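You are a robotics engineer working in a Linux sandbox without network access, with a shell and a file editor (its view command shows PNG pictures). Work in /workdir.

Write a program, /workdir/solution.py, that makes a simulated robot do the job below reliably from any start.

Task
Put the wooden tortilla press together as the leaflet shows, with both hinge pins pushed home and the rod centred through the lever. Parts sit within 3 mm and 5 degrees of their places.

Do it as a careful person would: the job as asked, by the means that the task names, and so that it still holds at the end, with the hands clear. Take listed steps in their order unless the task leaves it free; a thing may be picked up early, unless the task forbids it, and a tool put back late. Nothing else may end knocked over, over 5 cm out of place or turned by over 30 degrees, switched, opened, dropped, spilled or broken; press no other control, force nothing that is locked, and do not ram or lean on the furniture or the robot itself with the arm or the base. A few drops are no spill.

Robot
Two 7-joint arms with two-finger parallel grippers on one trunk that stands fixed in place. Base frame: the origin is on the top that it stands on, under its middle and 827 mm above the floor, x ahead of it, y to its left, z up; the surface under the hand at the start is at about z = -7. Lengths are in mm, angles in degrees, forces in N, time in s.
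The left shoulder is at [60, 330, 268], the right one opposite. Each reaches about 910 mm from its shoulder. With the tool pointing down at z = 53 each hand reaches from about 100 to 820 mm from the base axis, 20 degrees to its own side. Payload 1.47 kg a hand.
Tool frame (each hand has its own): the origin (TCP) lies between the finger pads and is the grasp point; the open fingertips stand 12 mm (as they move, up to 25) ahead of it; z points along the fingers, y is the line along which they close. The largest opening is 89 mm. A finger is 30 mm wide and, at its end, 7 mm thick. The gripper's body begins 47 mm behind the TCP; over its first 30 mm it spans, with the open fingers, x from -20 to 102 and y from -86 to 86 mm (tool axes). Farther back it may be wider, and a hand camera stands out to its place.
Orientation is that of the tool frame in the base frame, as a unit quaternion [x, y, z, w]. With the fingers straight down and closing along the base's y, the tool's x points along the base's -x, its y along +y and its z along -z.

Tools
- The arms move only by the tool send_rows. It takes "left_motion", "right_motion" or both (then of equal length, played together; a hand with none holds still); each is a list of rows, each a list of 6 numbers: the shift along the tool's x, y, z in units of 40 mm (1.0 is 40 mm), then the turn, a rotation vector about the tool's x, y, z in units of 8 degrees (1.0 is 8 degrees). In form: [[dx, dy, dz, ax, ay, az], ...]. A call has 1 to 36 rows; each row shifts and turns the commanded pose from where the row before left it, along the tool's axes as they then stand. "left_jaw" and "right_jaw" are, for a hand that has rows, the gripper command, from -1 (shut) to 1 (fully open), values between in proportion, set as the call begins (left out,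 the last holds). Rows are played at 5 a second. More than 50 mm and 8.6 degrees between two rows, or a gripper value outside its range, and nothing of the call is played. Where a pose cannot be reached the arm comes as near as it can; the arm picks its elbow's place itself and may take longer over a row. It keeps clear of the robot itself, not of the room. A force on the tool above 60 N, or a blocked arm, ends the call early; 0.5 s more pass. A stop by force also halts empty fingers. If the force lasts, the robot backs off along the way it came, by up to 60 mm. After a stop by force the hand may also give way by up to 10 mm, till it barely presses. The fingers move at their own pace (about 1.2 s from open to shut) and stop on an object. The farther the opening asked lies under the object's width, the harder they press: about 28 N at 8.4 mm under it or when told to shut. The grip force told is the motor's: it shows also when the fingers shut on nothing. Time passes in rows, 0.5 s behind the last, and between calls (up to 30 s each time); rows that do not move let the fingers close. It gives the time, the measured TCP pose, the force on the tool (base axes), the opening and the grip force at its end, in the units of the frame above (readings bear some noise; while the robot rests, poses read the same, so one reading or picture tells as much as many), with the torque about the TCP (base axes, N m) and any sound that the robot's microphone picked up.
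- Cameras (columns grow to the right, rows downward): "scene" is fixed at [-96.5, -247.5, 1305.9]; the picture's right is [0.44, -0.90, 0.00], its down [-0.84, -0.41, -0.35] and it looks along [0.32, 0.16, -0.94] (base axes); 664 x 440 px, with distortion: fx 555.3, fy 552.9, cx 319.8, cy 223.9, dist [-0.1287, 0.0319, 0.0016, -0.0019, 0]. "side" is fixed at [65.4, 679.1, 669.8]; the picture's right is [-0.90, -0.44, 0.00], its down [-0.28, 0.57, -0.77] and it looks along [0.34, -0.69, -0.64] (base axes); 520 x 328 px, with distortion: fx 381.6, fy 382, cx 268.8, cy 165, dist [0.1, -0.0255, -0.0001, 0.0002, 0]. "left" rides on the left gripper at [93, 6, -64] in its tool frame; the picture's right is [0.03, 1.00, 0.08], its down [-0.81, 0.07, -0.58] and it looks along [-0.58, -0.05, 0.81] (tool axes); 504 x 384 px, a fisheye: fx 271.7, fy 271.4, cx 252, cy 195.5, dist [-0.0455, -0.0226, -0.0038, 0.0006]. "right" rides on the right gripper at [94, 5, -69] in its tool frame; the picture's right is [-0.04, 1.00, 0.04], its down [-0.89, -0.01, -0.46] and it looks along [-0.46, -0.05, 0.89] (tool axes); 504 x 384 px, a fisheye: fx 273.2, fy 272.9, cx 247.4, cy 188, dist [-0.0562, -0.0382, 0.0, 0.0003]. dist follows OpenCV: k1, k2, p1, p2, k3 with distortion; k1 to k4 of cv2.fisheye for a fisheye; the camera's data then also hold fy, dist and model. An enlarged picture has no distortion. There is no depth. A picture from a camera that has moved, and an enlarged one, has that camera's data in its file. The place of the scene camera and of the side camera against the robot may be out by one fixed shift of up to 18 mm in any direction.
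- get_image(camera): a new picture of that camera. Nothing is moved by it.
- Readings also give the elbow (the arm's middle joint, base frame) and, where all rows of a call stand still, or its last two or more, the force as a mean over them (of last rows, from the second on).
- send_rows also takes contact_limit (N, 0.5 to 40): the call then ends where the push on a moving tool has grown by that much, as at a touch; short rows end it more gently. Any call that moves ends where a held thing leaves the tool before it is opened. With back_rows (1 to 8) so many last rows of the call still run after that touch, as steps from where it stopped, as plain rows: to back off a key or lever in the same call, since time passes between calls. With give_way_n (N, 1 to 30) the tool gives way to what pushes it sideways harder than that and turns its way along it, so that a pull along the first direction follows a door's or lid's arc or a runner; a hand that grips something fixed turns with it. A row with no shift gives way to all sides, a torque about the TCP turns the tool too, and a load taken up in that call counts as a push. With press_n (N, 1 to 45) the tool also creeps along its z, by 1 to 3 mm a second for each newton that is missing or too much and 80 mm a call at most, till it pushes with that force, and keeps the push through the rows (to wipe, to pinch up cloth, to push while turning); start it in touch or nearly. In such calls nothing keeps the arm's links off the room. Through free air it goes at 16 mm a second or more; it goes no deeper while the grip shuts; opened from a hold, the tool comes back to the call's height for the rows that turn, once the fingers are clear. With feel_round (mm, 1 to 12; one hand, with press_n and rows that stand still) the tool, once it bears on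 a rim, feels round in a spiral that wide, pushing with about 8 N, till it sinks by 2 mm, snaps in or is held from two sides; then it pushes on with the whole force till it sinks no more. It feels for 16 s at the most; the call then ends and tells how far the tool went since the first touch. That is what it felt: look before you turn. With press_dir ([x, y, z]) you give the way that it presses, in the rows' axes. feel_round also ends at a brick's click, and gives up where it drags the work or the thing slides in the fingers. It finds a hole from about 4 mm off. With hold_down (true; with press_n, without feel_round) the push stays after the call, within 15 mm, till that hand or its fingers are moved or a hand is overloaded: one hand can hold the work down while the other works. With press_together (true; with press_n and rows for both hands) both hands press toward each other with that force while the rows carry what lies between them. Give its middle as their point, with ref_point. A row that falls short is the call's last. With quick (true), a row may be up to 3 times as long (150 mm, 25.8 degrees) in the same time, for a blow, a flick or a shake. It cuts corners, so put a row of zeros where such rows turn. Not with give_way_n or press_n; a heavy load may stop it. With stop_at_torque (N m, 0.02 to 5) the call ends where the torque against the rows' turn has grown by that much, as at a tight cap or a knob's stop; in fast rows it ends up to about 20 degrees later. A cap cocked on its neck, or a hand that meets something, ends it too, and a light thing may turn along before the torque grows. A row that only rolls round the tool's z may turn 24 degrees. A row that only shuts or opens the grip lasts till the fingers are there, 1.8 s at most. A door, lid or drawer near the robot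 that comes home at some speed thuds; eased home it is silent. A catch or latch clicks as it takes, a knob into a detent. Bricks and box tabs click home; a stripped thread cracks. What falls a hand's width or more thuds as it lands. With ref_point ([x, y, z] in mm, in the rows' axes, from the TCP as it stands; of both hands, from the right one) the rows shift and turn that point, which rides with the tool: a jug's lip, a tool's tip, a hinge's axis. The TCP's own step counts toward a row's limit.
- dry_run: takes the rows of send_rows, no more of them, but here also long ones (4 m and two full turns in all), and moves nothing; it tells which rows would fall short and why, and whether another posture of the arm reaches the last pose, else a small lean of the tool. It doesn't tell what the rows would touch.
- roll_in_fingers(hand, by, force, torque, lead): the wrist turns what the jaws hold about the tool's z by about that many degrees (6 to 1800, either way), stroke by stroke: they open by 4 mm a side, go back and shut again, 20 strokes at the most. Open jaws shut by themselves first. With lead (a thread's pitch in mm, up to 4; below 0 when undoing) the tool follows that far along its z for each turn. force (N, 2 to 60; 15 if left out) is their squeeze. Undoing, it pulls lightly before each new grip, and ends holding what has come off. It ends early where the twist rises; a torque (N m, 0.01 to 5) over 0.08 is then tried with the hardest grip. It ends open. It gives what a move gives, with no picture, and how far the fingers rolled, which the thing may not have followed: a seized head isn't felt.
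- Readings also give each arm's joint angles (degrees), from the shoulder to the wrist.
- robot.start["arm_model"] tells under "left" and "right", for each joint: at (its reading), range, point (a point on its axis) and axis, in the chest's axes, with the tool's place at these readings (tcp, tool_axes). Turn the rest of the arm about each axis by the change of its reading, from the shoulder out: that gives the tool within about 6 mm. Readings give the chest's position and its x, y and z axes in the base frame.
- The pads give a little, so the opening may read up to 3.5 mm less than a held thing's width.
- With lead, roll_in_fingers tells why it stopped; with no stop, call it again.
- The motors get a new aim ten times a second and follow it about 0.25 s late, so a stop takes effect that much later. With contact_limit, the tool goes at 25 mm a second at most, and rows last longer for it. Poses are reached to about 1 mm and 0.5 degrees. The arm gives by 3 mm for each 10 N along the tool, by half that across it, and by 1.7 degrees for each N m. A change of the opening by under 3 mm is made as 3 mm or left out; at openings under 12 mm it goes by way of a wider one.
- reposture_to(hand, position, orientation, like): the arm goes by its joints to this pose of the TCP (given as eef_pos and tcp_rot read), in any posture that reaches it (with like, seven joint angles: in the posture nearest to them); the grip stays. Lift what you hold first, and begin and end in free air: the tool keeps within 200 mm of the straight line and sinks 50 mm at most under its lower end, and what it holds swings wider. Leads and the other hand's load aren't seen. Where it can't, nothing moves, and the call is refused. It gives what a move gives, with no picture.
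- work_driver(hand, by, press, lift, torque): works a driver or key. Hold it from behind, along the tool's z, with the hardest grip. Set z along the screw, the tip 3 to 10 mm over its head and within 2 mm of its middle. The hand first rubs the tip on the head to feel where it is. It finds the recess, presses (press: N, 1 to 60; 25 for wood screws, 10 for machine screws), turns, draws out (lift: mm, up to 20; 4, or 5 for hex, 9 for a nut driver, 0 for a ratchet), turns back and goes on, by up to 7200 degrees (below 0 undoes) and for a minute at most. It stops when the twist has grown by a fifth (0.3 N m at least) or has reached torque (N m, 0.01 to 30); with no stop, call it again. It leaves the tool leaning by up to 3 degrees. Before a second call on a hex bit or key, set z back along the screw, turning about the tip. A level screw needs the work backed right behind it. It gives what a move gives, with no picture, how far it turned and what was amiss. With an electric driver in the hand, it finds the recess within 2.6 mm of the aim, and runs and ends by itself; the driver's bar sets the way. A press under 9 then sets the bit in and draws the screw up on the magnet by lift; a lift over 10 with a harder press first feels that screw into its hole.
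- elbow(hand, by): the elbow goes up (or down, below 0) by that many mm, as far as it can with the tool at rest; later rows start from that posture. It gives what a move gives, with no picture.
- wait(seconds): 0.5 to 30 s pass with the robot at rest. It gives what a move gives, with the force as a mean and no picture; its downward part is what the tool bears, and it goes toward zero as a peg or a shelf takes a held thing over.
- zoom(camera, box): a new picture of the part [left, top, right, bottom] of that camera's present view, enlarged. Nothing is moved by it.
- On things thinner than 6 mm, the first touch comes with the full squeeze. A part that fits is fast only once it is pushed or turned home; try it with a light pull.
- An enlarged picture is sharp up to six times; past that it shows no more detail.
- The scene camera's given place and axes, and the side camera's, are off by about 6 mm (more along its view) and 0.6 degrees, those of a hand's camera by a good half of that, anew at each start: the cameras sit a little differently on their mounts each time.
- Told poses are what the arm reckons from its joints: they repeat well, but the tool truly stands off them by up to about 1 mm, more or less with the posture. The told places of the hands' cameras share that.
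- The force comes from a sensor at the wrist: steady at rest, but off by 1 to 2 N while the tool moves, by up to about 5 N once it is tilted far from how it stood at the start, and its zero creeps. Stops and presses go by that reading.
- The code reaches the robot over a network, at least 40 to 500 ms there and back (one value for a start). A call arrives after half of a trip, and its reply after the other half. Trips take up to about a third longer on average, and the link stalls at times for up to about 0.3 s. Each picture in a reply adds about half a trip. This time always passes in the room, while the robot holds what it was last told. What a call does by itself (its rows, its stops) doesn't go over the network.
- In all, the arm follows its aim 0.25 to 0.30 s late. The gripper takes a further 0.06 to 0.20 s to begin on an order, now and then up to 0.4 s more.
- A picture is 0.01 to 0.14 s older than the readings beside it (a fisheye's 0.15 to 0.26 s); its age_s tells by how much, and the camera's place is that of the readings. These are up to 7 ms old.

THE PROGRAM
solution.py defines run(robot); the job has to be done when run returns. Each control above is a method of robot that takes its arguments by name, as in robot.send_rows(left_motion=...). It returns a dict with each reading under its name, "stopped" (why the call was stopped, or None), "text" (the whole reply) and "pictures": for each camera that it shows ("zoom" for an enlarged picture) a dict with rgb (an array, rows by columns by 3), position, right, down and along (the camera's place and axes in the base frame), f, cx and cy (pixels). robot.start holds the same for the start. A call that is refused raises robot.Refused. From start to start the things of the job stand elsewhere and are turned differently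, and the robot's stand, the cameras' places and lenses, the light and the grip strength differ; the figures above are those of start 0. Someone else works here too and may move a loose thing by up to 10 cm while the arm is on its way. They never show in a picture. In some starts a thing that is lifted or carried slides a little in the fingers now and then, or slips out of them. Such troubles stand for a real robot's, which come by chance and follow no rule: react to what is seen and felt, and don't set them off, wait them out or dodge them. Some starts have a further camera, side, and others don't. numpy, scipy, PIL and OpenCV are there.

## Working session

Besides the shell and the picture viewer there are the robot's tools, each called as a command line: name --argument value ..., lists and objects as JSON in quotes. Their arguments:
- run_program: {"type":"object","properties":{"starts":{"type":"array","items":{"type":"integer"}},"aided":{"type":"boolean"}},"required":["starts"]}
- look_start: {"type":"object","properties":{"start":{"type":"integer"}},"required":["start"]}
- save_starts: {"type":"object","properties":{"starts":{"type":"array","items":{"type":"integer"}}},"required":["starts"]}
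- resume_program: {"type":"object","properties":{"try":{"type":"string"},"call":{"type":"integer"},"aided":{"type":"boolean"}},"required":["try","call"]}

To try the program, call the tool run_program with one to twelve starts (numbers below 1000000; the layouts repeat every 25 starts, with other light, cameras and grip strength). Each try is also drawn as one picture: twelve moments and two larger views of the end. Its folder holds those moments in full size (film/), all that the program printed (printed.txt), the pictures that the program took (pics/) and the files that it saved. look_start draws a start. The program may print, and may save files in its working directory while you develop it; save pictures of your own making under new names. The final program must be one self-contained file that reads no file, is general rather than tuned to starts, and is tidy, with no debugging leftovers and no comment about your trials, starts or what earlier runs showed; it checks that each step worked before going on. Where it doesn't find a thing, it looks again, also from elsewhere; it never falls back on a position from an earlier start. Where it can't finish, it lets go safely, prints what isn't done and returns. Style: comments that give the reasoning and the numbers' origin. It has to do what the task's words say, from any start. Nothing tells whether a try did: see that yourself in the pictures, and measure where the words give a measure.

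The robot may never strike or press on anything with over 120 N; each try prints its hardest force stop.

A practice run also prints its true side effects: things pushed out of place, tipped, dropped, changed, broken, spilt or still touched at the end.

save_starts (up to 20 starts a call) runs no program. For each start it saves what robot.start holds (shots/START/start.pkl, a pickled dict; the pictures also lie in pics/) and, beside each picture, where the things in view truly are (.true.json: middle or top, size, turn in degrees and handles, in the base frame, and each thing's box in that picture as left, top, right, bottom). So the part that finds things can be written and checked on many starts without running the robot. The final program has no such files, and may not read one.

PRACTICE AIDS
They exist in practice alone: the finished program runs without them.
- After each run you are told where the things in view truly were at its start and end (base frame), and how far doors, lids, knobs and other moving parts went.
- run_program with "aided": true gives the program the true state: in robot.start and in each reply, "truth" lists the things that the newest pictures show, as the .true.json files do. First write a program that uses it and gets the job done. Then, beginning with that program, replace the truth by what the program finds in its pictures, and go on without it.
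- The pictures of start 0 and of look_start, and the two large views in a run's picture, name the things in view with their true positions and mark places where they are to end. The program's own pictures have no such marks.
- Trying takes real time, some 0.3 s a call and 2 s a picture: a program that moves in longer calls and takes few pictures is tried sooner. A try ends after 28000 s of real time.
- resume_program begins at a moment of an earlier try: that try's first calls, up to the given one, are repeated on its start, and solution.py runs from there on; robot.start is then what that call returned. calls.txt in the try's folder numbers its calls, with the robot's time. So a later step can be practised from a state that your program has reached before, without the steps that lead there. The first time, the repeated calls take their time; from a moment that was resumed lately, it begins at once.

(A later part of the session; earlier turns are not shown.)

```bash
cd /workdir && sed -n 1,330p src/g_plan.py
```

```text
# ---------------------------------------------------------------------------
# Where parts belong, and how to hold them
# ---------------------------------------------------------------------------

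class Seat:
    """A part's place in the base's frame; it goes in along its own axis `way`, by `depth` mm."""

    def __init__(self, kind, T, way, depth):
        self.kind, self.T, self.way, self.depth = kind, T, way, depth


Grasp = namedtuple("Grasp", "T width cost")  # the tool in the part's frame; width 0 is a push
Goal = namedtuple("Goal", "T run seat")  # where a part is left, and its last stretch in its own frame
Move = namedtuple("Move", "cost hand part grasp opening goal")

STEEPEST = 62  # picking with more of a lean, the cable box would touch the table
HEADROOM = 135  # the finished press stands 114 mm above the table


def leaflet_steps(s):
    """The leaflet's steps 2 to 7 (step 1 is the base, which lies ready)."""
    def pair(kind, x, y, z, way, depth):
        return [Seat(kind, shift(side * x * s, y * s, z * s) @ turn(Z, 90 + 90 * side), way, depth * s)
                for side in (-1, 1)]

    def single(kind, y, z, way, depth):
        return pair(kind, 0, y, z, way, depth)[:1]

    return {"short posts in the wide-set mortises": pair("short post", 68, 110.5, 21, -Z, 18),
            "plate between the short posts": single("plate", 20.9, 38, -Z, 30),
            "hinge pins pushed home": pair("pin", 64.5, 110.5, 28.3, X, 48),
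            "tall posts in the close-set mortises": pair("tall post", 22.75, -112, 43, -Z, 18),
            "lever between the tall posts": single("lever", -2, 72, -Z, 28),
            "rod centred through the lever": single("rod", -112, 72.2, X, 79.8)}


def symmetries(kind):
    """Turns of a part that leave it looking the same."""
    flips = (0,) if kind in ("base", "plate", "lever", "pin") else (0, 180)
    rolls = range(-60, 61, 15) if kind in ROUND else (0,)
    return [turn(Z, flip) @ turn(X, roll) for flip in flips for roll in rolls]


def nearest_form(kind, wanted, T):
    """Of the poses that look the same as `wanted`, the one nearest to T."""
    best = max((wanted @ S for S in symmetries(kind)), key=lambda P: np.trace(P[:3, :3].T @ T[:3, :3]))
    return best @ turn(X, offset(best, T)[3]) if kind in ROUND else best


def droop(kind, out):
    """By how many degrees a part hangs down in its bore when it is so far out of its seat. The rod
    tips once its middle is outside the post, which begins at 33 mm, as far as its play allows."""
    return np.clip((abs(out) - 34) / 4, 0, 4) * np.sign(out) * (kind == "rod")


def reach(shape, way):
    """How far a shape reaches from its origin along one of its own directions."""
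    return extent(placed(pose(), shape.boxes), way)[1]


def holds(part):
    """Where a part can be pinched: the box between the pads, the spot aimed at, a cost, and
    planes (normal, least distance) that the fingertips must not cross."""
    boxes, up = part.shape.boxes, part.T[2, :3]
    face = boxes[2 * (part.kind == "plate")]
    floor = -reach(part.shape, -up)

    def line(cylinder):
        """A cylinder touches the pads along a line, which has to lie 2.5 mm inside them."""
        return box((cylinder[0, 0] + 3, cylinder[1, 0]), cylinder[1, 1], 2.5)

    if part.kind == "pin":
        # Best with the pads short of the head's inner face: then it goes home in one push.
        neck, (rest,) = face[1, 0], resting_poses("pin", part.shape)
        ground = rest[2, :3], 1.5 - rest[2, 3]
        return [(line(face), (neck - 12, 0, 3.5), 0, [ground, (-X, 1.5 - neck)]),
                (line(face), (neck - 2, 0, 6), 0.5, [ground]),
                *[(line(boxes[1]), (neck + x, 0, 6), 1, [ground, (X, neck + 3)]) for x in (12, 28)]]
    if part.kind == "rod":
        # Off the middle, so that more of it goes in, yet between its cradles; else it lies flat.
        return [(line(face), (side * x, 0, 4), cost, limits) for side in (-1, 1)
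                for xs, cost, limits in (((4, 7, 10), 0, []), ((5, 22), 2, [(up, floor + 1)])) for x in xs]
    limits = [(up, floor + 2.5), (Z, face[0, 2] + 3)]
    if part.kind == "plate":
        return [(face, face.mean(0), 0, limits)]
    if part.kind == "lever":
        return [(face, (0, y, 0), abs(y) / 25, limits) for y in range(-76, 77, 19)]
    if up[2] < -0.7:  # a post on its head is laid on one of its sides next
        return [(face, (0, 0, 6), 0, [limits[0]] + [(side, 1 - reach(part.shape, side)) for side in (X, -X, Y, -Y)])]
    top = face[1, 2] - 12
    return [(face, (0, 0, z), (top - z) / 100, limits) for z in np.arange(top, face[0, 2] + 15, -22)]


def grasps(part, step):
    """Ways to pinch a part as it lies, with the tool leaning by multiples of `step` degrees."""
    yaws = (0, 90, 180, 270) if "post" in part.kind else (90, 270) if part.kind == "lever" else (0, 180)
    rolls = [turn(X, by) for by in np.arange(-30, 31, step) if part.kind in ROUND or not by]
    rolls += [turn(Y, 90)] * (part.kind == "lever")
    for (face, spot, cost, limits), yaw, roll, pitch in itertools.product(holds(part), yaws, rolls,
                                                                          np.arange(-180, 180, step)):
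        G = roll @ turn(Z, yaw) @ DOWN @ turn(Y, pitch)
        if lean(part.T @ G) > STEEPEST:
            continue
        across = np.abs(G[:3, 1]).argmax()
        width = face[1, across] - face[0, across]
        x, y, z = G[:3, :3].T
        tip = spot + 11 * z - ((spot - face.mean(0)) @ y) * y
        for normal, least in 3 * limits:
            short = least - (tip @ normal - 15.3 * abs(x @ normal) - (width / 2 + 12) * abs(y @ normal))
            way = unit(normal - (normal @ y) * y)
            tip = tip + way * max(short, 0) / max(way @ normal, 0.1)
        G[:3, 3] = tip - fingertip(width) * z
        touching = np.stack(np.meshgrid(*(face[:, i].mean() if i == across else np.linspace(*face[:, i], 40)
                                          for i in range(3))), -1)
        on_pad = (np.abs((touching - tip) @ x) < 15) & (np.abs((touching - tip) @ z + 19.5) < 19.5)
        share = on_pad.mean() * np.diff(face, axis=0).prod() / width / (70 if part.kind in ROUND else 600)  # mm²
        if share > 0.3:
            # A pin that slides back under its push should slide into the pads, not out at their tips.
            yield Grasp(G, width, cost + 2 * max(0, 1 - share) + 4 * max(0, -z[0]) * (part.kind == "pin"))


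def pushes(part, way):
    """Ways to set the side of the shut fingers, 7 mm above their tips, behind a round part."""
    for yaw, roll, pitch in itertools.product((0, 180), range(-30, 31, 15), range(-30, 31, 15)):
        G = turn(X, roll) @ turn(Z, yaw) @ DOWN @ turn(Y, pitch)
        G[:3, 3] = -way * (reach(part.shape, -way) + 15.3 / np.cos(np.radians(pitch))) - (fingertip(0) - 7) * G[:3, 2]
        yield Grasp(G, 0, (pitch / 25) ** 2)


def way_in(goal):
    """A part's poses from the start of its run to where it is left."""
    return [goal.T @ pose(at=-share * goal.run) for share in (1, 0.5, 0)]


# ---------------------------------------------------------------------------
# Free space: postures, routes and viewpoints
# ---------------------------------------------------------------------------

def between_arms(first, second):
    """What is left between two arms' bulks beyond the robot's own margin of about 20 mm, up to 15 mm."""
    (balls, solids), (other_balls, other_solids) = first, second
    return min((cdist(balls[:, :3], other_balls[:, :3]) - balls[:, 3:] - other_balls[:, 3]).min(),
               from_balls(solids, other_balls) - 4, from_balls(other_solids, balls) - 4,
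               clearance(solids, other_solids, 35) - 20)


class Bench:
    """What is known of the table and the things on it, and the room that they leave."""

    def __init__(self, hands):
        self.hands = hands
        self.table, self.scale, self.shapes = -7.0, 1.0, make_shapes(1.0)
        self.fixed, self.press, self.loose = [], [], []  # press: the base, then what is mounted
        self.at_first = [], []  # the views of the first survey, and the things that they showed
        self.doubted = []  # parts that a close look did not find, or that lay where no hand gets
        # The robot's own mast, and the round columns of its arms on their square plates.
        self.trunk = placed(pose(), np.array([box(32, 32, (0, 900)), box(62, 62, (0, 40))] + [
            box(x, y, (-30, top)) + (*hand.shoulder[:2], 0) for hand in hands
            for x, y, top in ((66, 40, 330), (40, 66, 330), (66, 66, 1))]))
        self.parked = {self.other(hand): hand.bulk(hand.parked) for hand in hands}

    @property
    def base(self):
        return self.press[0]

    def other(self, hand):
        return self.hands[hand is self.hands[0]]

    def things(self, without=()):
        return [t for t in self.fixed + self.press + self.loose if t not in without]

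    def solids(self, without=()):
        table = placed(shift(z=self.table), np.array([box((-100, 1100), 500, (-40, 0))]))
        return np.concatenate([table, self.trunk] + [t.solids() for t in self.things(without)])

    def put_press(self, T):
        change = T @ inv(self.base.T)
        for thing in self.press:
            thing.T = change @ thing.T

    def seats(self):
        return [seat for seats in leaflet_steps(self.scale).values() for seat in seats]

    def from_seat(self, part, seat):
        return offset(nearest_form(part.kind, self.base.T @ seat.T, part.T), part.T)

    def misfit(self, part, seat):
        """How far a part is from a seat: sideways, in height, and in degrees."""
        step = self.from_seat(part, seat)
        return np.array([np.linalg.norm(step[:2]), abs(step[2]), np.linalg.norm(step[3:])])

    def engaged(self, part, seat):
        """Whether a part is somewhere on its way into a seat."""
        if part.kind != seat.kind:
            return False
        step = self.from_seat(part, seat)
        along = step[:3] @ seat.way
        return abs(along) < seat.depth - 2 and np.linalg.norm(step[:3] - along * seat.way) < 9 \
            and np.linalg.norm(step[3:]) < 15

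    def seat_of(self, part):
        return next((seat for seat in self.seats() if self.engaged(part, seat)), None)

    def locked(self, part):
        """Whether a pin or the rod has been put through a part."""
        return any(t.kind in ROUND and self.seat_of(t) and clearance(t.solids(), part.solids()) < -2
                   for t in self.things([part]))

    def lodged(self, kind, T, seat):
        """The pose in which a part that is at about T would rest in a seat; a round one may stick out."""
        home = nearest_form(kind, self.base.T @ seat.T, upright(kind, T))
        out = offset(home, T)[0] * (kind in ROUND)
        mouth = np.sign(out) * 33 * self.scale
        return home @ shift(mouth) @ turn(Y, droop(kind, out / self.scale)) @ shift(out - mouth)

    def aloft(self, hand, T, load=None):
        """The pose straight above T at which the hand and its load pass over everything."""
        return raised(T, self.table + HEADROOM - extent(hand.solids(T, 30, load))[0])

    def inward(self, point):
        """The shortest way from a point to over the board's middle part. The table ends with the board."""
        board, = [t for t in self.fixed if t.kind == "board"]
        along = carry(inv(board.T), point)[0]
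        return (np.clip(along, -270, 270) - along) * board.T[:3, 0]

    def postures(self, hand, path, obstacles):
        """The series of postures for a path of tool poses that leave the arm room, each with its cost."""
        if any(max(gap(path[0], T)) < 5 for T in hand.refused):
            return
        for postures, cost in hand.arm.solve(path, hand.q):
            if min(clearance(hand.forearm(q), obstacles) for q in postures) > 3:
                room = between_arms(hand.bulk(postures), self.parked[hand])
                if room > -10:  # the robot mostly allows that much less than is reckoned here
                    yield postures, cost + (max(0, 4 - room) / 5) ** 2

    def posture(self, hand, path, obstacles):
        return next(self.postures(hand, path, obstacles), (None, np.inf))

    def viewpoints(self, hand, points, radius, liked, eyes, others):
        """Postures, with the tool near the `liked` pose, from which the camera sees most of the points,
        and sees them from another side than the earlier `eyes` did; the best first."""
        target, _ = ball(points)
        heading = np.degrees(np.arctan2(-liked[0, 1], liked[1, 1]))
        stances = [liked] + [turn(Z, heading + yaw) @ DOWN @ tilt for yaw in (0, -45, 45, -90, 90, 180)
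                             for tilt in (pose(), turn(Y, 20), turn(X, 20), turn(X, -20))]
        options = [self.aloft(hand, liked)]
        for stance, u, v in itertools.product(stances, (-0.35, 0, 0.35), (-0.45, -0.15, 0.15)):
            T = self.aloft(hand, stance)
            camera = T @ hand.mount
            ray = camera[:3, :3] @ unit(np.array([u, v, 1]))
            if ray[2] < -0.5:
                distance = max((target[2] - camera[2, 3]) / ray[2], radius / 0.55)
                options.append(pose(at=target - distance * ray - camera[:3, 3]) @ T)

        def merit(T):
            eye = (T @ hand.mount)[:3, 3]
            seen = 1 - hidden(points, eye, [gripper_in_sight(T, hand.width), *others]).mean()
            seen *= hand.window(T, target, radius)[1]
            apart = min([35] + [angle(eye - target, e - target) for e in eyes]) / 35
            distance, twist = gap(liked, T)
            return seen * (1 + 2 * apart) - (max(0, angle(eye - target, Z) - 30) / 25) ** 2 - distance / 1500 - twist / 250

        obstacles = self.solids()
        for T in sorted(options, key=merit, reverse=True):
            if clearance(hand.solids(T, hand.width), obstacles, 16) > 15:
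                postures, cost = self.posture(hand, [T], obstacles)
                if cost < 4 and between_arms(hand.bulk(postures, hand.width), self.parked[hand]) > 5:
                    yield postures[0]


class Route:
    """Finds the postures to pass so that an arm's swing meets nothing."""

    STEPS = np.array([4, 4, 4, 4, 7, 7, 12])  # degrees of each joint that move the hand by about 40 mm
    random = np.random.default_rng(0)

    def __init__(self, bench, hand, end):
        other = bench.other(hand)
        self.bench, self.hand, self.end = bench, hand, end
        self.obstacles, self.other = bench.solids(), other.bulk(other.q, other.width)
        wanted = 15, 12, HEADROOM, -15, 0  # but the way need not be much better than its ends
        self.least = np.min([wanted, self.margins(hand.q), self.margins(end)], 0) - (2, 3, 12, 15, 25)

    def margins(self, q):
        """The room to things and to the other arm, the height, how upright the tool is, and how far in its load."""
        bench, hand, T = self.bench, self.hand, self.hand.arm.tool_at(q)
        solids = hand.solids(T, hand.width, hand.load)
        return (clearance(np.r_[solids, hand.forearm(q)], self.obstacles, 15),
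                between_arms(hand.bulk(q, hand.width), self.other), extent(solids)[0] - bench.table,
                -lean(T), -np.linalg.norm(bench.inward(T[:3, 3])) if hand.load else 0)

    def advance(self, first, last):
        """The posture up to which the way from one to another is free. The robot refuses a
        swing that strays by about 200 mm from the straight line, or sags by 50."""
        path = np.linspace(first, last, int((np.abs(last - first) / self.STEPS).max()) + 2)
        tcp = self.hand.arm.forward(path)[0][:, :3, 3]
        for k in range(1, len(path)):
            strays = np.linalg.norm(tcp[:k + 1] - np.linspace(tcp[0], tcp[k], k + 1), axis=1).max() > 150
            if strays or tcp[:k, 2].min() < tcp[[0, k], 2].min() - 35 or (self.margins(path[k]) < self.least).any():
                return path[k - 1]
        return last

    def somewhere(self, first, last, spread):
        """A free posture at random, about the straight way between two."""
        arm = self.hand.arm
        for _ in range(30):
            q = first + self.random.random() * (last - first) + spread * self.STEPS * self.random.normal(size=7)
            T = arm.tool_at(q)
            T = max(T, raised(self.bench.aloft(self.hand, T, self.hand.load), 25), key=lambda T: T[2, 3])
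            (q,), (reached,) = arm.toward(q[None], T, 8)
            if reached and arm.allows(q) and (self.margins(q) >= self.least).all():
                return q
        return first

    def grown(self):
        """Ways grow from both ends, one toward a random posture near the stretch that is
        blocked and the other after it, till they meet."""
        start, end = self.hand.q, self.end
        blocked = self.advance(start, end), self.advance(end, start)
        onward, backward = trees = [[start]], [[end]]
        for k in range(300):
            aim = self.somewhere(*blocked, min(0.3 + k / 10, 5))
            for tree in trees[::(-1) ** k]:
                way = min(tree, key=lambda way: np.linalg.norm((way[-1] - aim) / self.STEPS))
                aim = self.advance(way[-1], aim)
                tree.append(way + [aim])
            if onward[-1][-1] is backward[-1][-1]:
                if k > 20: note("  route took", k)  # dev
```

```bash
cd /workdir && sed -n 330,570p src/g_plan.py
```

```text
                if k > 20: note("  route took", k)  # dev
                return onward[-1] + backward[-1][-2::-1]
            blocked = onward[-1][-1], backward[-1][-1]
        raise NoWay("no free way for the arm")

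    def postures(self):
        """The way, with all corners cut that can be."""
        if self.advance(self.hand.q, self.end) is self.end:
            return [self.end]
        way, kept = self.grown(), [0]
        while kept[-1] < len(way) - 1:
            kept.append(next((k for k in range(len(way) - 1, kept[-1] + 1, -1)
                              if self.advance(way[kept[-1]], way[k]) is way[k]), kept[-1] + 1))
        return [way[k] for k in kept[1:]]


# ---------------------------------------------------------------------------
# Choosing the next move
# ---------------------------------------------------------------------------

def crowds(thing, points):
    """Whether a thing could be in the way of a hand that works at one of some points."""
    return any(box_distance(carry(inv(thing.T), point), thing.shape.boxes) < 110 for point in points)


class Planner:
    """Finds the next move toward some empty seats, for the bench as it now is. Costs add up
    from a weak hold, a leaning tool, little room and strained joints; a plain move costs about 1.
    `whim` scatters them, so that a move that failed is not just repeated."""

    def __init__(self, bench, seats, whim=0.0):
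        self.bench, self.seats, self.whim = bench, seats, whim
        self.random = np.random.default_rng(round(100 * whim))
        self.visits, self.braces = {}, {}
        self.step, self.dearest = 15, 14  # degrees between the leans tried, and the highest cost accepted

    def room(self, hand, path, width, obstacles):
        """The cost of the squeeze along a path near things, and how wide the fingers may open."""
        best = np.inf, None
        for spare, cost in ((16, 0), (8, 0.5)) if width else ((0, 0),):
            solids = np.concatenate([hand.solids(T, w) for T in path for w in (width, width + spare)])
            solids[:, 0, 2] += 2  # heights are known no better, and a grasp keeps off its part's floor anyway
            if cost < best[0] and clearance(solids, obstacles, 1) > 0.3:
                solids[:, 0, 2] += 5  # so that the top below the fingertips does not count
                beside = clearance(solids, obstacles, 8)
                if beside > 1.2:
                    best = min(best, (cost + (8 - beside) ** 2 / 40, width + spare))
        return best

    def visit(self, hand, part, grasp, goal, without):
        """The cost of picking a part up (without a goal) or leaving it at a goal, and the opening to use."""
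        bench = self.bench
        path = [T @ grasp.T for T in (way_in(goal) if goal else [part.T])]
        key = hand, round(grasp.width), *without, (np.round(path, 2) + 0.0).tobytes()
        if key not in self.visits:
            obstacles = bench.solids(without)
            cost, opening = self.room(hand, path, grasp.width, obstacles)
            if opening is not None:
                postures, strain = bench.posture(hand, [bench.aloft(hand, path[0], part.at(inv(grasp.T)))] + path, obstacles)
                cost += strain
                if postures is not None and goal and goal.seat and part.kind == "pin":
                    cost += next(self.brace(hand, goal, postures), [np.inf])[0] / 2
            self.visits[key] = cost, opening
        return self.visits[key]

    def stances(self, hand, side):
        """How a hand's shut fingers can press the work down while a pin is pushed toward the
        base's `side`: on the post of that side, which leaves the plate free to line up."""
        bench = self.bench
        leans = [pose()] + [turn(Z, bearing) @ turn(Y, side * by) @ turn(Z, -bearing)
                            for by in (20, 35) for bearing in (0, -50, 50, -100, 100)]
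        obstacles, found = bench.solids(), []
        for tilt, yaw in itertools.product(leans, range(0, 360, 90)):
            T = bench.base.T @ pose(at=np.array([68 * side, 110.5, 45]) * bench.scale) @ tilt @ turn(Z, yaw) @ DOWN
            lowest = np.clip(-20 * T[2, :2], -1, 1) * (13, 7)  # the corner of the tips that touches
            T = T @ shift(*-lowest, -fingertip(0))
            if clearance(hand.solids(raised(T, 9), 0), obstacles, 7) > 6:
                for postures, cost in itertools.islice(bench.postures(hand, [bench.aloft(hand, T), T], obstacles), 0, 5, 2):
                    found.append((cost + (lean(T) / 40) ** 2, postures[0], T, hand.bulk(postures)))
        return sorted(found, key=lambda stance: stance[0])

    def brace(self, hand, goal, postures):
        """The other hand's stances (cost, posture above, tool pose) that are clear of a pushing hand."""
        side = np.sign(self.bench.base.T[:3, 0] @ goal.T[:3, :3] @ goal.run)
        if (hand, side) not in self.braces:
            self.braces[hand, side] = self.stances(self.bench.other(hand), side)
        pusher = hand.bulk(postures[[0, 1, -1]])
        for cost, q, T, bulk in self.braces[hand, side]:
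            if between_arms(bulk, pusher) > 3:
                yield cost, q, T

    def seat_options(self, part, grasp):
        """The ways (grasp, goal) in which a part can go into one of the seats."""
        for seat, S in itertools.product(self.seats, symmetries(part.kind)):
            way = -seat.way if part.kind == "rod" and carry(grasp.T, (0, 0, 15))[0] > 0 else seat.way
            # Pads that would meet the post, which ends 17 mm above the bore, leave the rest of
            # the way to a push from behind.
            tip = fingertip(grasp.width)
            pads = extent(placed(grasp.T, np.array([box(15.3, 1, (tip - 25, tip))])), way)[1]
            short = max(0, pads + 1.2 + seat.depth - reach(part.shape, way)) if part.kind in ROUND else 0
            short += (1 if part.kind == "rod" else 2) * (short > 0)
            if not short or seat.depth - short > 20:
                yield (grasp._replace(cost=grasp.cost + (short > 0) + droop(part.kind, short / self.bench.scale) / 2),
                       Goal(self.bench.base.T @ seat.T @ S @ pose(at=-short * way), (seat.depth + 8 - short) * way, seat))

    def cheapest(self, part, options, without, bound, holder=None):
        """The cheapest of some (grasp, goal) pairs as a move, or None. `holder` has the part already."""
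        bench, best = self.bench, None
        around = [bench.trunk] + [t.solids() for t in bench.things(bench.press + without)
                                  if t.kind != "board" and not bench.seat_of(t)]
        options = [(grasp.cost + (lean(part.T @ grasp.T) / 40) ** 2 * (not holder) + (lean(goal.T @ grasp.T) / 40) ** 2
                    + self.whim * self.random.random(), grasp, goal)
                   for grasp, goal in options if lean(goal.T @ grasp.T) < 92]
        for (cost, grasp, goal), hand in itertools.product(sorted(options, key=lambda o: o[0]),
                                                           [holder] if holder else bench.hands):
            if cost > bound - 0.7:  # hardly any pair of visits costs less
                break
            opening = 0
            if grasp.width and not holder:
                picking, opening = self.visit(hand, part, grasp, None, without)
                cost += picking
                if cost > bound or clearance(hand.solids(part.T @ grasp.T, grasp.width + 16), part.solids(), 3) < 2:
                    continue
            cost += self.visit(hand, part, grasp, goal, without)[0]
            if cost < bound and all(clearance(part.at(T).solids(), np.concatenate(around), 2) > 1 for T in way_in(goal)):
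                best, bound = Move(cost, hand, part, grasp, opening, goal), cost
        return best

    def direct(self, part, without, bound):
        """A part straight into a seat; one that is stuck in it already is pushed the rest of the way."""
        for seat in self.seats:
            if part.kind in ROUND and self.bench.engaged(part, seat):
                T = nearest_form(part.kind, self.bench.base.T @ seat.T, part.T)
                way = X if part.kind == "pin" or offset(T, part.T)[0] < 0 else -X
                tail = -reach(part.shape, -way) * way
                goal = Goal(T, tail - carry(inv(T) @ part.T, tail) + 7 * way, seat)
                return self.cheapest(part, [(grasp, goal) for grasp in pushes(part, way)], without, bound)
        return self.cheapest(part, [o for grasp in grasps(part, self.step) for o in self.seat_options(part, grasp)], without, bound)

    def spots(self, part, supports, avoid=(), tipped=pose()):
        """Poses in which a part can be set down as it lay before, or `tipped` from that: at a few free
        places, from where both hands reach best outward, and away from the points to `avoid`."""
        bench, places, found = self.bench, [], []
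        up = (part.T @ tipped)[2, :3]
        rest = max(resting_poses(part.kind, part.shape, every=True), key=lambda T: T[2, :3] @ up)
        grid = sorted(itertools.product(range(220, 521, 20), range(-380, 381, 20)),
                      key=lambda p: np.hypot(p[0] - 400, p[1]))
        obstacles = bench.solids([part])
        low, high = part.shape.boxes.min((0, 1)) - 8, part.shape.boxes.max((0, 1)) + 8
        corners = np.array(list(itertools.product(*zip(low, high))))
        turns = [turn(Z, yaw) @ rest for yaw in range(0, 360, 45)]
        for place, support in itertools.product(np.array(grid), [t for t in bench.fixed + bench.press if t.kind in supports]):
            if len(places) > 5 or any(np.linalg.norm(place - p[:2]) < 90 for p in [*places, *avoid]):
                continue
            top, here = support.shape.boxes[0, 1, 2], []
            for T in shift(*place, support.T[2, 3] + top) @ np.array(turns):
                feet = carry(inv(support.T) @ T, corners) * (1, 1, 0) + (0, 0, top - 1)
                if box_distance(feet, support.shape.boxes).max() <= 0 and not crowds(part.at(T), avoid) \
                        and clearance(part.at(raised(T, 9)).solids(), obstacles, 8) > 7:
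                    here.append(T)
            if len(here) > 3:
                places.append(place)
                found += here
        return found

    def set_down(self, part, T, without, bound):
        goal = Goal(T, -10 * T[2, :3], None)
        return self.cheapest(part, [(grasp, goal) for grasp in grasps(part, self.step)], without, bound)

    def stages(self, part):
        """Poses at which a part may be left between two moves."""
        supports, up = ("board", "base", "plate"), part.T[2, :3]
        if part.kind == "lever" and abs(up[2]) < 0.7:
            # Only across an end of the plate's batten is there room for a finger under it, to right it.
            plate, = [t for t in self.bench.press if t.kind == "plate"]
            poses = [plate.T @ pose(at=np.array([x, -20.5, 34]) * self.bench.scale) @ turn(Z, yaw) @ turn(Y, roll)
                     for x, yaw, roll in itertools.product((-51, 51), range(0, 360, 30), (0, 180))]
            return [T for T in poses if clearance(part.at(raised(T, 4)).solids(), self.bench.solids([part]), 3) > 2]
        if "post" in part.kind and up[2] < -0.7:  # on its head: each move gives it a quarter turn
            return [T for axis in (X, -X, Y, -Y) for T in self.spots(part, supports, tipped=turn(axis, 90))]
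        return self.spots(part, supports)

    def staged(self, part, without, bound):
        """The first of two moves: to a spot where the part lies better for the second."""
        best, lifting = None, min([grasp.cost + self.visit(hand, part, grasp, None, without)[0]
                                   for grasp in grasps(part, self.step) for hand in self.bench.hands], default=np.inf)
        for tried, T in enumerate(self.stages(part) if lifting < bound - 4 else []):
            second = self.direct(part.at(T), without, bound - 2 - lifting)
            first = second and self.set_down(part, T, without, bound - 2 - second.cost)
            if first:
                best = first._replace(cost=first.cost + second.cost + 2)
                bound = best.cost - 0.5
            if best and best.cost - lifting < 5 + tried / 4:  # the longer the search, the less choosy
                break
        return best

    def best(self, parts, without=()):
        best = None
        for way, part in itertools.product((self.direct, self.staged), parts):
            if not best or way == self.direct or best.cost > 6:
                best = way(part, [part, *without], best.cost if best else self.dearest) or best
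        return best

    def aside(self, part, avoid):
        moves = (self.set_down(part, T, [part], self.dearest) for T in self.spots(part, ("board",), avoid))
        return min(itertools.islice(filter(None, moves), 8), key=lambda move: move.cost, default=None)

    def next_move(self):
        bench = self.bench
        parts = [t for t in bench.loose if t.kind == self.seats[0].kind]
        if not parts:
            raise Lost(f"a {self.seats[0].kind} is nowhere to be seen")
        parts = list(filter(bench.seat_of, parts)) or parts
        busy = [t.T[:3, 3] for t in parts] + [carry(bench.base.T @ s.T, -s.depth * s.way) for s in self.seats]
        for self.step, self.dearest in ((15, 14), (7.5, 25)):
            move = self.best(parts)
            # Otherwise some loose thing near the part or its seat has to be put aside first.
            for thing in bench.loose:
                if not move and crowds(thing, busy) and thing not in parts and self.best(parts, [thing]):
                    move = self.aside(thing, busy)
            if move:
                return move
        for part in parts:  # more may be possible from a free place
            if move := self.aside(part, busy):
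                return move
        bench.doubted += parts
        raise Lost(f"no hand can bring a {parts[0].kind} to its place")

    def put_back(self, hand, part):
        """Where to leave a part that is still in the fingers after a setback; best where it lay."""
        grasp = Grasp(inv(hand.load.T), hand.width, 0)
        for spots in ([part.T], self.spots(part, ("board",)), self.spots(part, ("base", "plate"))):
            move = self.cheapest(part, [(grasp, Goal(T, -10 * T[2, :3], None)) for T in spots], [part], 25, hand)
            if move:
                return move
        raise Trouble(f"no place to put the {part.kind} down")
```

run_program --starts '[28,9,6,5,25,1]' --aided true

```text
start 28: the program crashed; ended at 876 s after 529 calls; force stops 0; side effects: none; picture: runs/032_start28/film.png
truly, at the start (base frame, mm): press base middle [369.0, 65.0, 20.0], turned -82.0 degrees; short hinge post middle [289.0, -325.0, 28.0], turned -163.0 degrees; tall lever post middle [350.0, -277.0, 50.0], turned -170.0 degrees; hinge pin middle [434.0, 351.0, 12.0], turned -90.0 degrees; short hinge post middle [522.0, -304.0, 28.0], turned 20.0 degrees; tall lever post middle [598.0, -272.0, 12.0], turned -122.0 degrees; hinge pin middle [466.0, -229.0, 12.0], turned 138.0 degrees; pressing plate middle [235.0, 284.0, 27.0], turned 95.0 degrees; press lever middle [395.0, -95.0, 16.0], turned 105.0 degrees; lever rod middle [244.0, -250.0, 18.0], turned -84.0 degrees; tortilla press board middle [341.0, 35.0, 7.0], turned -84.0 degrees; tortilla press leaflet middle [691.0, -37.0, 128.0], turned -86.0 degrees
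truly, at the end (base frame, mm): press base middle [369.0, 66.0, 20.0], turned -82.0 degrees; short hinge post middle [289.0, -325.0, 28.0], turned -163.0 degrees; tall lever post middle [263.0, 31.0, 62.0], turned 98.0 degrees; hinge pin middle [434.0, 351.0, 12.0], turned -90.0 degrees; short hinge post middle [522.0, -304.0, 28.0], turned 20.0 degrees; tall lever post middle [250.0, 130.0, 44.0], turned 88.0 degrees; hinge pin middle [466.0, -229.0, 12.0], turned 138.0 degrees; pressing plate middle [388.0, 68.0, 57.0], turned -82.0 degrees; press lever middle [367.0, 65.0, 90.0], turned -84.0 degrees; lever rod middle [261.0, 53.0, 88.0], turned -84.0 degrees; tortilla press board middle [341.0, 35.0, 7.0], turned -84.0 degrees
truly, parts that move: nutcracker lever turns from 0 (shut) to 100 (open) degrees: 100 at the start, 100 to 100 on the way, 100 at the end
crash, see log

start 9: the program crashed; ended at 673 s after 455 calls; force stops 0; side effects: none; picture: runs/032_start9/film.png
truly, at the start (base frame, mm): press base middle [267.0, 33.0, 14.0], turned 7.0 degrees; short hinge post middle [598.0, -153.0, 2.0], turned -179.0 degrees; tall lever post middle [154.0, -186.0, 0.0], turned 127.0 degrees; hinge pin middle [498.0, 185.0, 6.0], turned -165.0 degrees; short hinge post middle [592.0, -20.0, 2.0], turned -79.0 degrees; tall lever post middle [453.0, -161.0, 43.0], turned 168.0 degrees; hinge pin middle [445.0, -362.0, -3.0], turned -171.0 degrees; pressing plate middle [329.0, 278.0, 22.0], turned 97.0 degrees; press lever middle [390.0, -127.0, 10.0], turned 108.0 degrees; lever rod middle [270.0, -245.0, 13.0], turned 94.0 degrees; tortilla press board middle [373.0, 29.0, 2.0], turned -86.0 degrees; tortilla press leaflet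 middle [718.0, -74.0, 123.0], turned -90.0 degrees
truly, at the end (base frame, mm): press base middle [267.0, 33.0, 14.0], turned 7.0 degrees; short hinge post middle [598.0, -153.0, 2.0], turned -179.0 degrees; tall lever post middle [258.0, -76.0, 55.0], turned -173.0 degrees; hinge pin middle [498.0, 184.0, 6.0], turned -164.0 degrees; short hinge post middle [592.0, -20.0, 2.0], turned -79.0 degrees; tall lever post middle [301.0, -70.0, 55.0], turned -173.0 degrees; hinge pin middle [445.0, -362.0, -3.0], turned -171.0 degrees; pressing plate middle [264.0, 51.0, 50.0], turned 7.0 degrees; press lever middle [268.0, 32.0, 82.0], turned 7.0 degrees; lever rod middle [278.0, -74.0, 82.0], turned -173.0 degrees; tortilla press board middle [373.0, 29.0, 2.0], turned -86.0 degrees
crash, see log

start 6: the program crashed; ended at 621 s after 387 calls; force stops 0; side effects: none; picture: runs/032_start6/film.png
truly, at the start (base frame, mm): press base middle [346.0, -65.0, 14.0], turned -98.0 degrees; short hinge post middle [521.0, -417.0, 13.0], turned -138.0 degrees; tall lever post middle [193.0, -264.0, 33.0], turned 85.0 degrees; hinge pin middle [563.0, 271.0, 5.0], turned -158.0 degrees; short hinge post middle [522.0, -144.0, 22.0], turned -1.0 degrees; tall lever post middle [439.0, -267.0, 42.0], turned 80.0 degrees; hinge pin middle [416.0, -333.0, 6.0], turned 151.0 degrees; pressing plate middle [343.0, 210.0, 21.0], turned 12.0 degrees; press lever middle [379.0, -205.0, 10.0], turned 86.0 degrees; lever rod middle [241.0, -299.0, 12.0], turned 84.0 degrees; tortilla press board middle [386.0, -52.0, 2.0], turned -96.0 degrees; tortilla press leaflet middle [738.0, 3.0, 123.0], turned -106.0 degrees
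truly, at the end (base frame, mm): press base middle [346.0, -65.0, 14.0], turned -98.0 degrees; short hinge post middle [521.0, -417.0, 13.0], turned -138.0 degrees; tall lever post middle [240.0, -72.0, 53.0], turned 81.0 degrees; hinge pin middle [563.0, 271.0, 5.0], turned -158.0 degrees; short hinge post middle [522.0, -145.0, 22.0], turned -1.0 degrees; tall lever post middle [246.0, -30.0, 53.0], turned -98.0 degrees; hinge pin middle [416.0, -333.0, 6.0], turned 151.0 degrees; pressing plate middle [365.0, -67.0, 49.0], turned -98.0 degrees; press lever middle [345.0, -68.0, 80.0], turned -99.0 degrees; lever rod middle [244.0, -49.0, 80.0], turned -98.0 degrees; tortilla press board middle [386.0, -52.0, 2.0], turned -96.0 degrees
crash, see log

start 5: the program crashed; ended at 514 s after 351 calls; force stops 0; side effects: none; picture: runs/032_start5/film.png
truly, at the start (base frame, mm): press base middle [372.0, 31.0, 20.0], turned -90.0 degrees; short hinge post middle [492.0, -347.0, 29.0], turned -146.0 degrees; tall lever post middle [525.0, -279.0, 51.0], turned 70.0 degrees; hinge pin middle [467.0, 364.0, 12.0], turned 177.0 degrees; short hinge post middle [231.0, -158.0, 29.0], turned -171.0 degrees; tall lever post middle [212.0, -300.0, 41.0], turned -162.0 degrees; hinge pin middle [371.0, -252.0, 12.0], turned 124.0 degrees; pressing plate middle [285.0, 282.0, 28.0], turned 8.0 degrees; press lever middle [405.0, -131.0, 16.0], turned 109.0 degrees; lever rod middle [257.0, -267.0, 19.0], turned -88.0 degrees; tortilla press board middle [375.0, 12.0, 8.0], turned -88.0 degrees; tortilla press leaflet middle [719.0, 67.0, 128.0], turned -81.0 degrees
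truly, at the end (base frame, mm): press base middle [372.0, 31.0, 20.0], turned -90.0 degrees; short hinge post middle [492.0, -347.0, 29.0], turned -146.0 degrees; tall lever post middle [262.0, 55.0, 62.0], turned -90.0 degrees; hinge pin middle [467.0, 364.0, 12.0], turned 177.0 degrees; short hinge post middle [231.0, -158.0, 29.0], turned -171.0 degrees; tall lever post middle [261.0, 10.0, 62.0], turned 90.0 degrees; hinge pin middle [371.0, -252.0, 12.0], turned 124.0 degrees; pressing plate middle [390.0, 31.0, 57.0], turned -90.0 degrees; press lever middle [370.0, 31.0, 91.0], turned -91.0 degrees; lever rod middle [261.0, 31.0, 90.0], turned 90.0 degrees; tortilla press board middle [375.0, 12.0, 8.0], turned -88.0 degrees
crash, see log

start 25: the program crashed; ended at 526 s after 326 calls; force stops 0; side effects: none; picture: runs/032_start25/film.png
truly, at the start (base frame, mm): press base middle [342.0, 4.0, 18.0], turned -93.0 degrees; short hinge post middle [293.0, -333.0, 27.0], turned -133.0 degrees; tall lever post middle [190.0, -150.0, 49.0], turned -149.0 degrees; hinge pin middle [373.0, 351.0, 10.0], turned -23.0 degrees; short hinge post middle [511.0, -56.0, 27.0], turned 40.0 degrees; tall lever post middle [433.0, -362.0, 49.0], turned 95.0 degrees; hinge pin middle [425.0, -227.0, 10.0], turned -131.0 degrees; pressing plate middle [290.0, 215.0, 26.0], turned 83.0 degrees; press lever middle [340.0, -137.0, 14.0], turned 88.0 degrees; lever rod middle [211.0, -267.0, 17.0], turned 87.0 degrees; tortilla press board middle [352.0, 3.0, 6.0], turned -93.0 degrees; tortilla press leaflet middle [689.0, -62.0, 126.0], turned -98.0 degrees
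truly, at the end (base frame, mm): press base middle [342.0, 4.0, 18.0], turned -93.0 degrees; short hinge post middle [293.0, -333.0, 27.0], turned -133.0 degrees; tall lever post middle [231.0, -13.0, 61.0], turned -93.0 degrees; hinge pin middle [373.0, 351.0, 10.0], turned -23.0 degrees; short hinge post middle [511.0, -56.0, 27.0], turned 40.0 degrees; tall lever post middle [233.0, 32.0, 61.0], turned 87.0 degrees; hinge pin middle [425.0, -227.0, 10.0], turned -131.0 degrees; pressing plate middle [361.0, 3.0, 56.0], turned -93.0 degrees; press lever middle [342.0, 3.0, 89.0], turned -94.0 degrees; lever rod middle [232.0, 9.0, 89.0], turned 87.0 degrees; tortilla press board middle [352.0, 3.0, 6.0], turned -93.0 degrees
crash, see log

start 1: the program crashed; ended at 587 s after 402 calls; force stops 0; side effects: none; picture: runs/032_start1/film.png
truly, at the start (base frame, mm): press base middle [293.0, 37.0, 19.0], turned -175.0 degrees; short hinge post middle [207.0, -147.0, 28.0], turned 9.0 degrees; tall lever post middle [351.0, -326.0, 49.0], turned 87.0 degrees; hinge pin middle [484.0, 278.0, 11.0], turned -29.0 degrees; short hinge post middle [505.0, -247.0, 28.0], turned -179.0 degrees; tall lever post middle [488.0, -338.0, 49.0], turned -70.0 degrees; hinge pin middle [290.0, -186.0, 11.0], turned -120.0 degrees; pressing plate middle [279.0, 311.0, 27.0], turned 73.0 degrees; press lever middle [352.0, -123.0, 15.0], turned 94.0 degrees; lever rod middle [232.0, -250.0, 18.0], turned -88.0 degrees; tortilla press leaflet middle [673.0, 122.0, 127.0], turned -91.0 degrees; tortilla press board middle [347.0, 29.0, 6.0], turned -88.0 degrees
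truly, at the end (base frame, mm): press base middle [292.0, 37.0, 19.0], turned -175.0 degrees; short hinge post middle [206.0, -147.0, 28.0], turned 9.0 degrees; tall lever post middle [259.0, 144.0, 61.0], turned -175.0 degrees; hinge pin middle [484.0, 278.0, 11.0], turned -29.0 degrees; short hinge post middle [505.0, -247.0, 28.0], turned -179.0 degrees; tall lever post middle [304.0, 148.0, 61.0], turned 5.0 degrees; hinge pin middle [290.0, -186.0, 11.0], turned -120.0 degrees; pressing plate middle [294.0, 18.0, 56.0], turned -175.0 degrees; press lever middle [289.0, 38.0, 89.0], turned -176.0 degrees; lever rod middle [283.0, 146.0, 89.0], turned -174.0 degrees; tortilla press board middle [347.0, 29.0, 6.0], turned -88.0 degrees; tortilla press leaflet middle [673.0, 122.0, 127.0], turned -91.0 degrees
crash, see log
```

```bash
cd /workdir && for d in runs/032_*; do echo == $d; grep -E "TRIAL|TROUBLE|JUDGE|SEEN rod|SEEN lever" $d/log.txt | cut -c1-150; tail -4 $d/log.txt | cut -c1-150; done
```

```text
== runs/032_start1
 460 SEEN lever [0.39 0.   0.1 ]
 647 SEEN rod [59.38  2.58  4.49]
 724 SEEN rod [54.46  2.5   4.82]
 771 SEEN rod [1.61 0.43 1.03]
    _work(j); _judge(j.robot); note('TRIAL END', dict(j.moves), dict(j.setbacks))
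    _work(j); _judge(j.robot); note('TRIAL END', dict(j.moves), dict(j.setbacks))
    return [(_KIND[x['name']], min(np.linalg.norm((B @ t.T)[:3, 3] - x['centre']) for t in seats if t.kind == _KIND[x['name']])) for x in tr if _KIND[
                               ~~~^^^^^^^^^^^^^^^^^^^^^^^^^^^^^^^^^^^^^^^^^^^^^^^^^^^^^^^^^^^^^^^^^^^^^^^^^^^^^^^^^^^^^^^^^^^^^
ValueError: min() iterable argument is empty

== runs/032_start25
 443 SEEN lever [1.13 0.   0.02]
 507 SEEN rod [47.47  1.23  3.97]
 548 SEEN rod [0.77 0.04 0.14]
    _work(j); _judge(j.robot); note('TRIAL END', dict(j.moves), dict(j.setbacks))
    _work(j); _judge(j.robot); note('TRIAL END', dict(j.moves), dict(j.setbacks))
    return [(_KIND[x['name']], min(np.linalg.norm((B @ t.T)[:3, 3] - x['centre']) for t in seats if t.kind == _KIND[x['name']])) for x in tr if _KIND[
                               ~~~^^^^^^^^^^^^^^^^^^^^^^^^^^^^^^^^^^^^^^^^^^^^^^^^^^^^^^^^^^^^^^^^^^^^^^^^^^^^^^^^^^^^^^^^^^^^^
ValueError: min() iterable argument is empty

== runs/032_start28
 334 TROUBLE Trouble('the plate has turned in the fingers')
 373 TROUBLE Lost('the plate is not where it was')
1007 SEEN lever [0.75 0.   0.12]
1122 SEEN rod [44.94  0.52  3.52]
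1213 SEEN rod [2.38 0.97 4.53]
1238 SEEN rod [3.62 0.83 3.4 ]
1264 SEEN rod [1.8  1.08 3.22]
    _work(j); _judge(j.robot); note('TRIAL END', dict(j.moves), dict(j.setbacks))
    _work(j); _judge(j.robot); note('TRIAL END', dict(j.moves), dict(j.setbacks))
    return [(_KIND[x['name']], min(np.linalg.norm((B @ t.T)[:3, 3] - x['centre']) for t in seats if t.kind == _KIND[x['name']])) for x in tr if _KIND[
                               ~~~^^^^^^^^^^^^^^^^^^^^^^^^^^^^^^^^^^^^^^^^^^^^^^^^^^^^^^^^^^^^^^^^^^^^^^^^^^^^^^^^^^^^^^^^^^^^^
ValueError: min() iterable argument is empty

== runs/032_start5
 406 SEEN lever [1.22 0.   0.05]
 469 SEEN rod [46.26  1.55  3.69]
 527 SEEN rod [2.28 0.37 0.3 ]
 546 SEEN rod [0.8  0.38 0.27]
    _work(j); _judge(j.robot); note('TRIAL END', dict(j.moves), dict(j.setbacks))
    _work(j); _judge(j.robot); note('TRIAL END', dict(j.moves), dict(j.setbacks))
    return [(_KIND[x['name']], min(np.linalg.norm((B @ t.T)[:3, 3] - x['centre']) for t in seats if t.kind == _KIND[x['name']])) for x in tr if _KIND[
                               ~~~^^^^^^^^^^^^^^^^^^^^^^^^^^^^^^^^^^^^^^^^^^^^^^^^^^^^^^^^^^^^^^^^^^^^^^^^^^^^^^^^^^^^^^^^^^^^^
ValueError: min() iterable argument is empty

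== runs/032_start6
 491 SEEN lever [1.1  0.   0.18]
 613 SEEN rod [52.01  1.04  6.45]
 661 SEEN rod [1.47 0.27 0.19]
    _work(j); _judge(j.robot); note('TRIAL END', dict(j.moves), dict(j.setbacks))
    _work(j); _judge(j.robot); note('TRIAL END', dict(j.moves), dict(j.setbacks))
    return [(_KIND[x['name']], min(np.linalg.norm((B @ t.T)[:3, 3] - x['centre']) for t in seats if t.kind == _KIND[x['name']])) for x in tr if _KIND[
                               ~~~^^^^^^^^^^^^^^^^^^^^^^^^^^^^^^^^^^^^^^^^^^^^^^^^^^^^^^^^^^^^^^^^^^^^^^^^^^^^^^^^^^^^^^^^^^^^^
ValueError: min() iterable argument is empty

== runs/032_start9
 509 TROUBLE Lost('the lever has been moved')
 670 SEEN lever [1.13 0.   0.09]
 741 SEEN rod [44.5   1.79  3.97]
 791 SEEN rod [1.57 0.42 0.19]
    _work(j); _judge(j.robot); note('TRIAL END', dict(j.moves), dict(j.setbacks))
    _work(j); _judge(j.robot); note('TRIAL END', dict(j.moves), dict(j.setbacks))
    return [(_KIND[x['name']], min(np.linalg.norm((B @ t.T)[:3, 3] - x['centre']) for t in seats if t.kind == _KIND[x['name']])) for x in tr if _KIND[
                               ~~~^^^^^^^^^^^^^^^^^^^^^^^^^^^^^^^^^^^^^^^^^^^^^^^^^^^^^^^^^^^^^^^^^^^^^^^^^^^^^^^^^^^^^^^^^^^^^
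ValueError: min() iterable argument is empty
```

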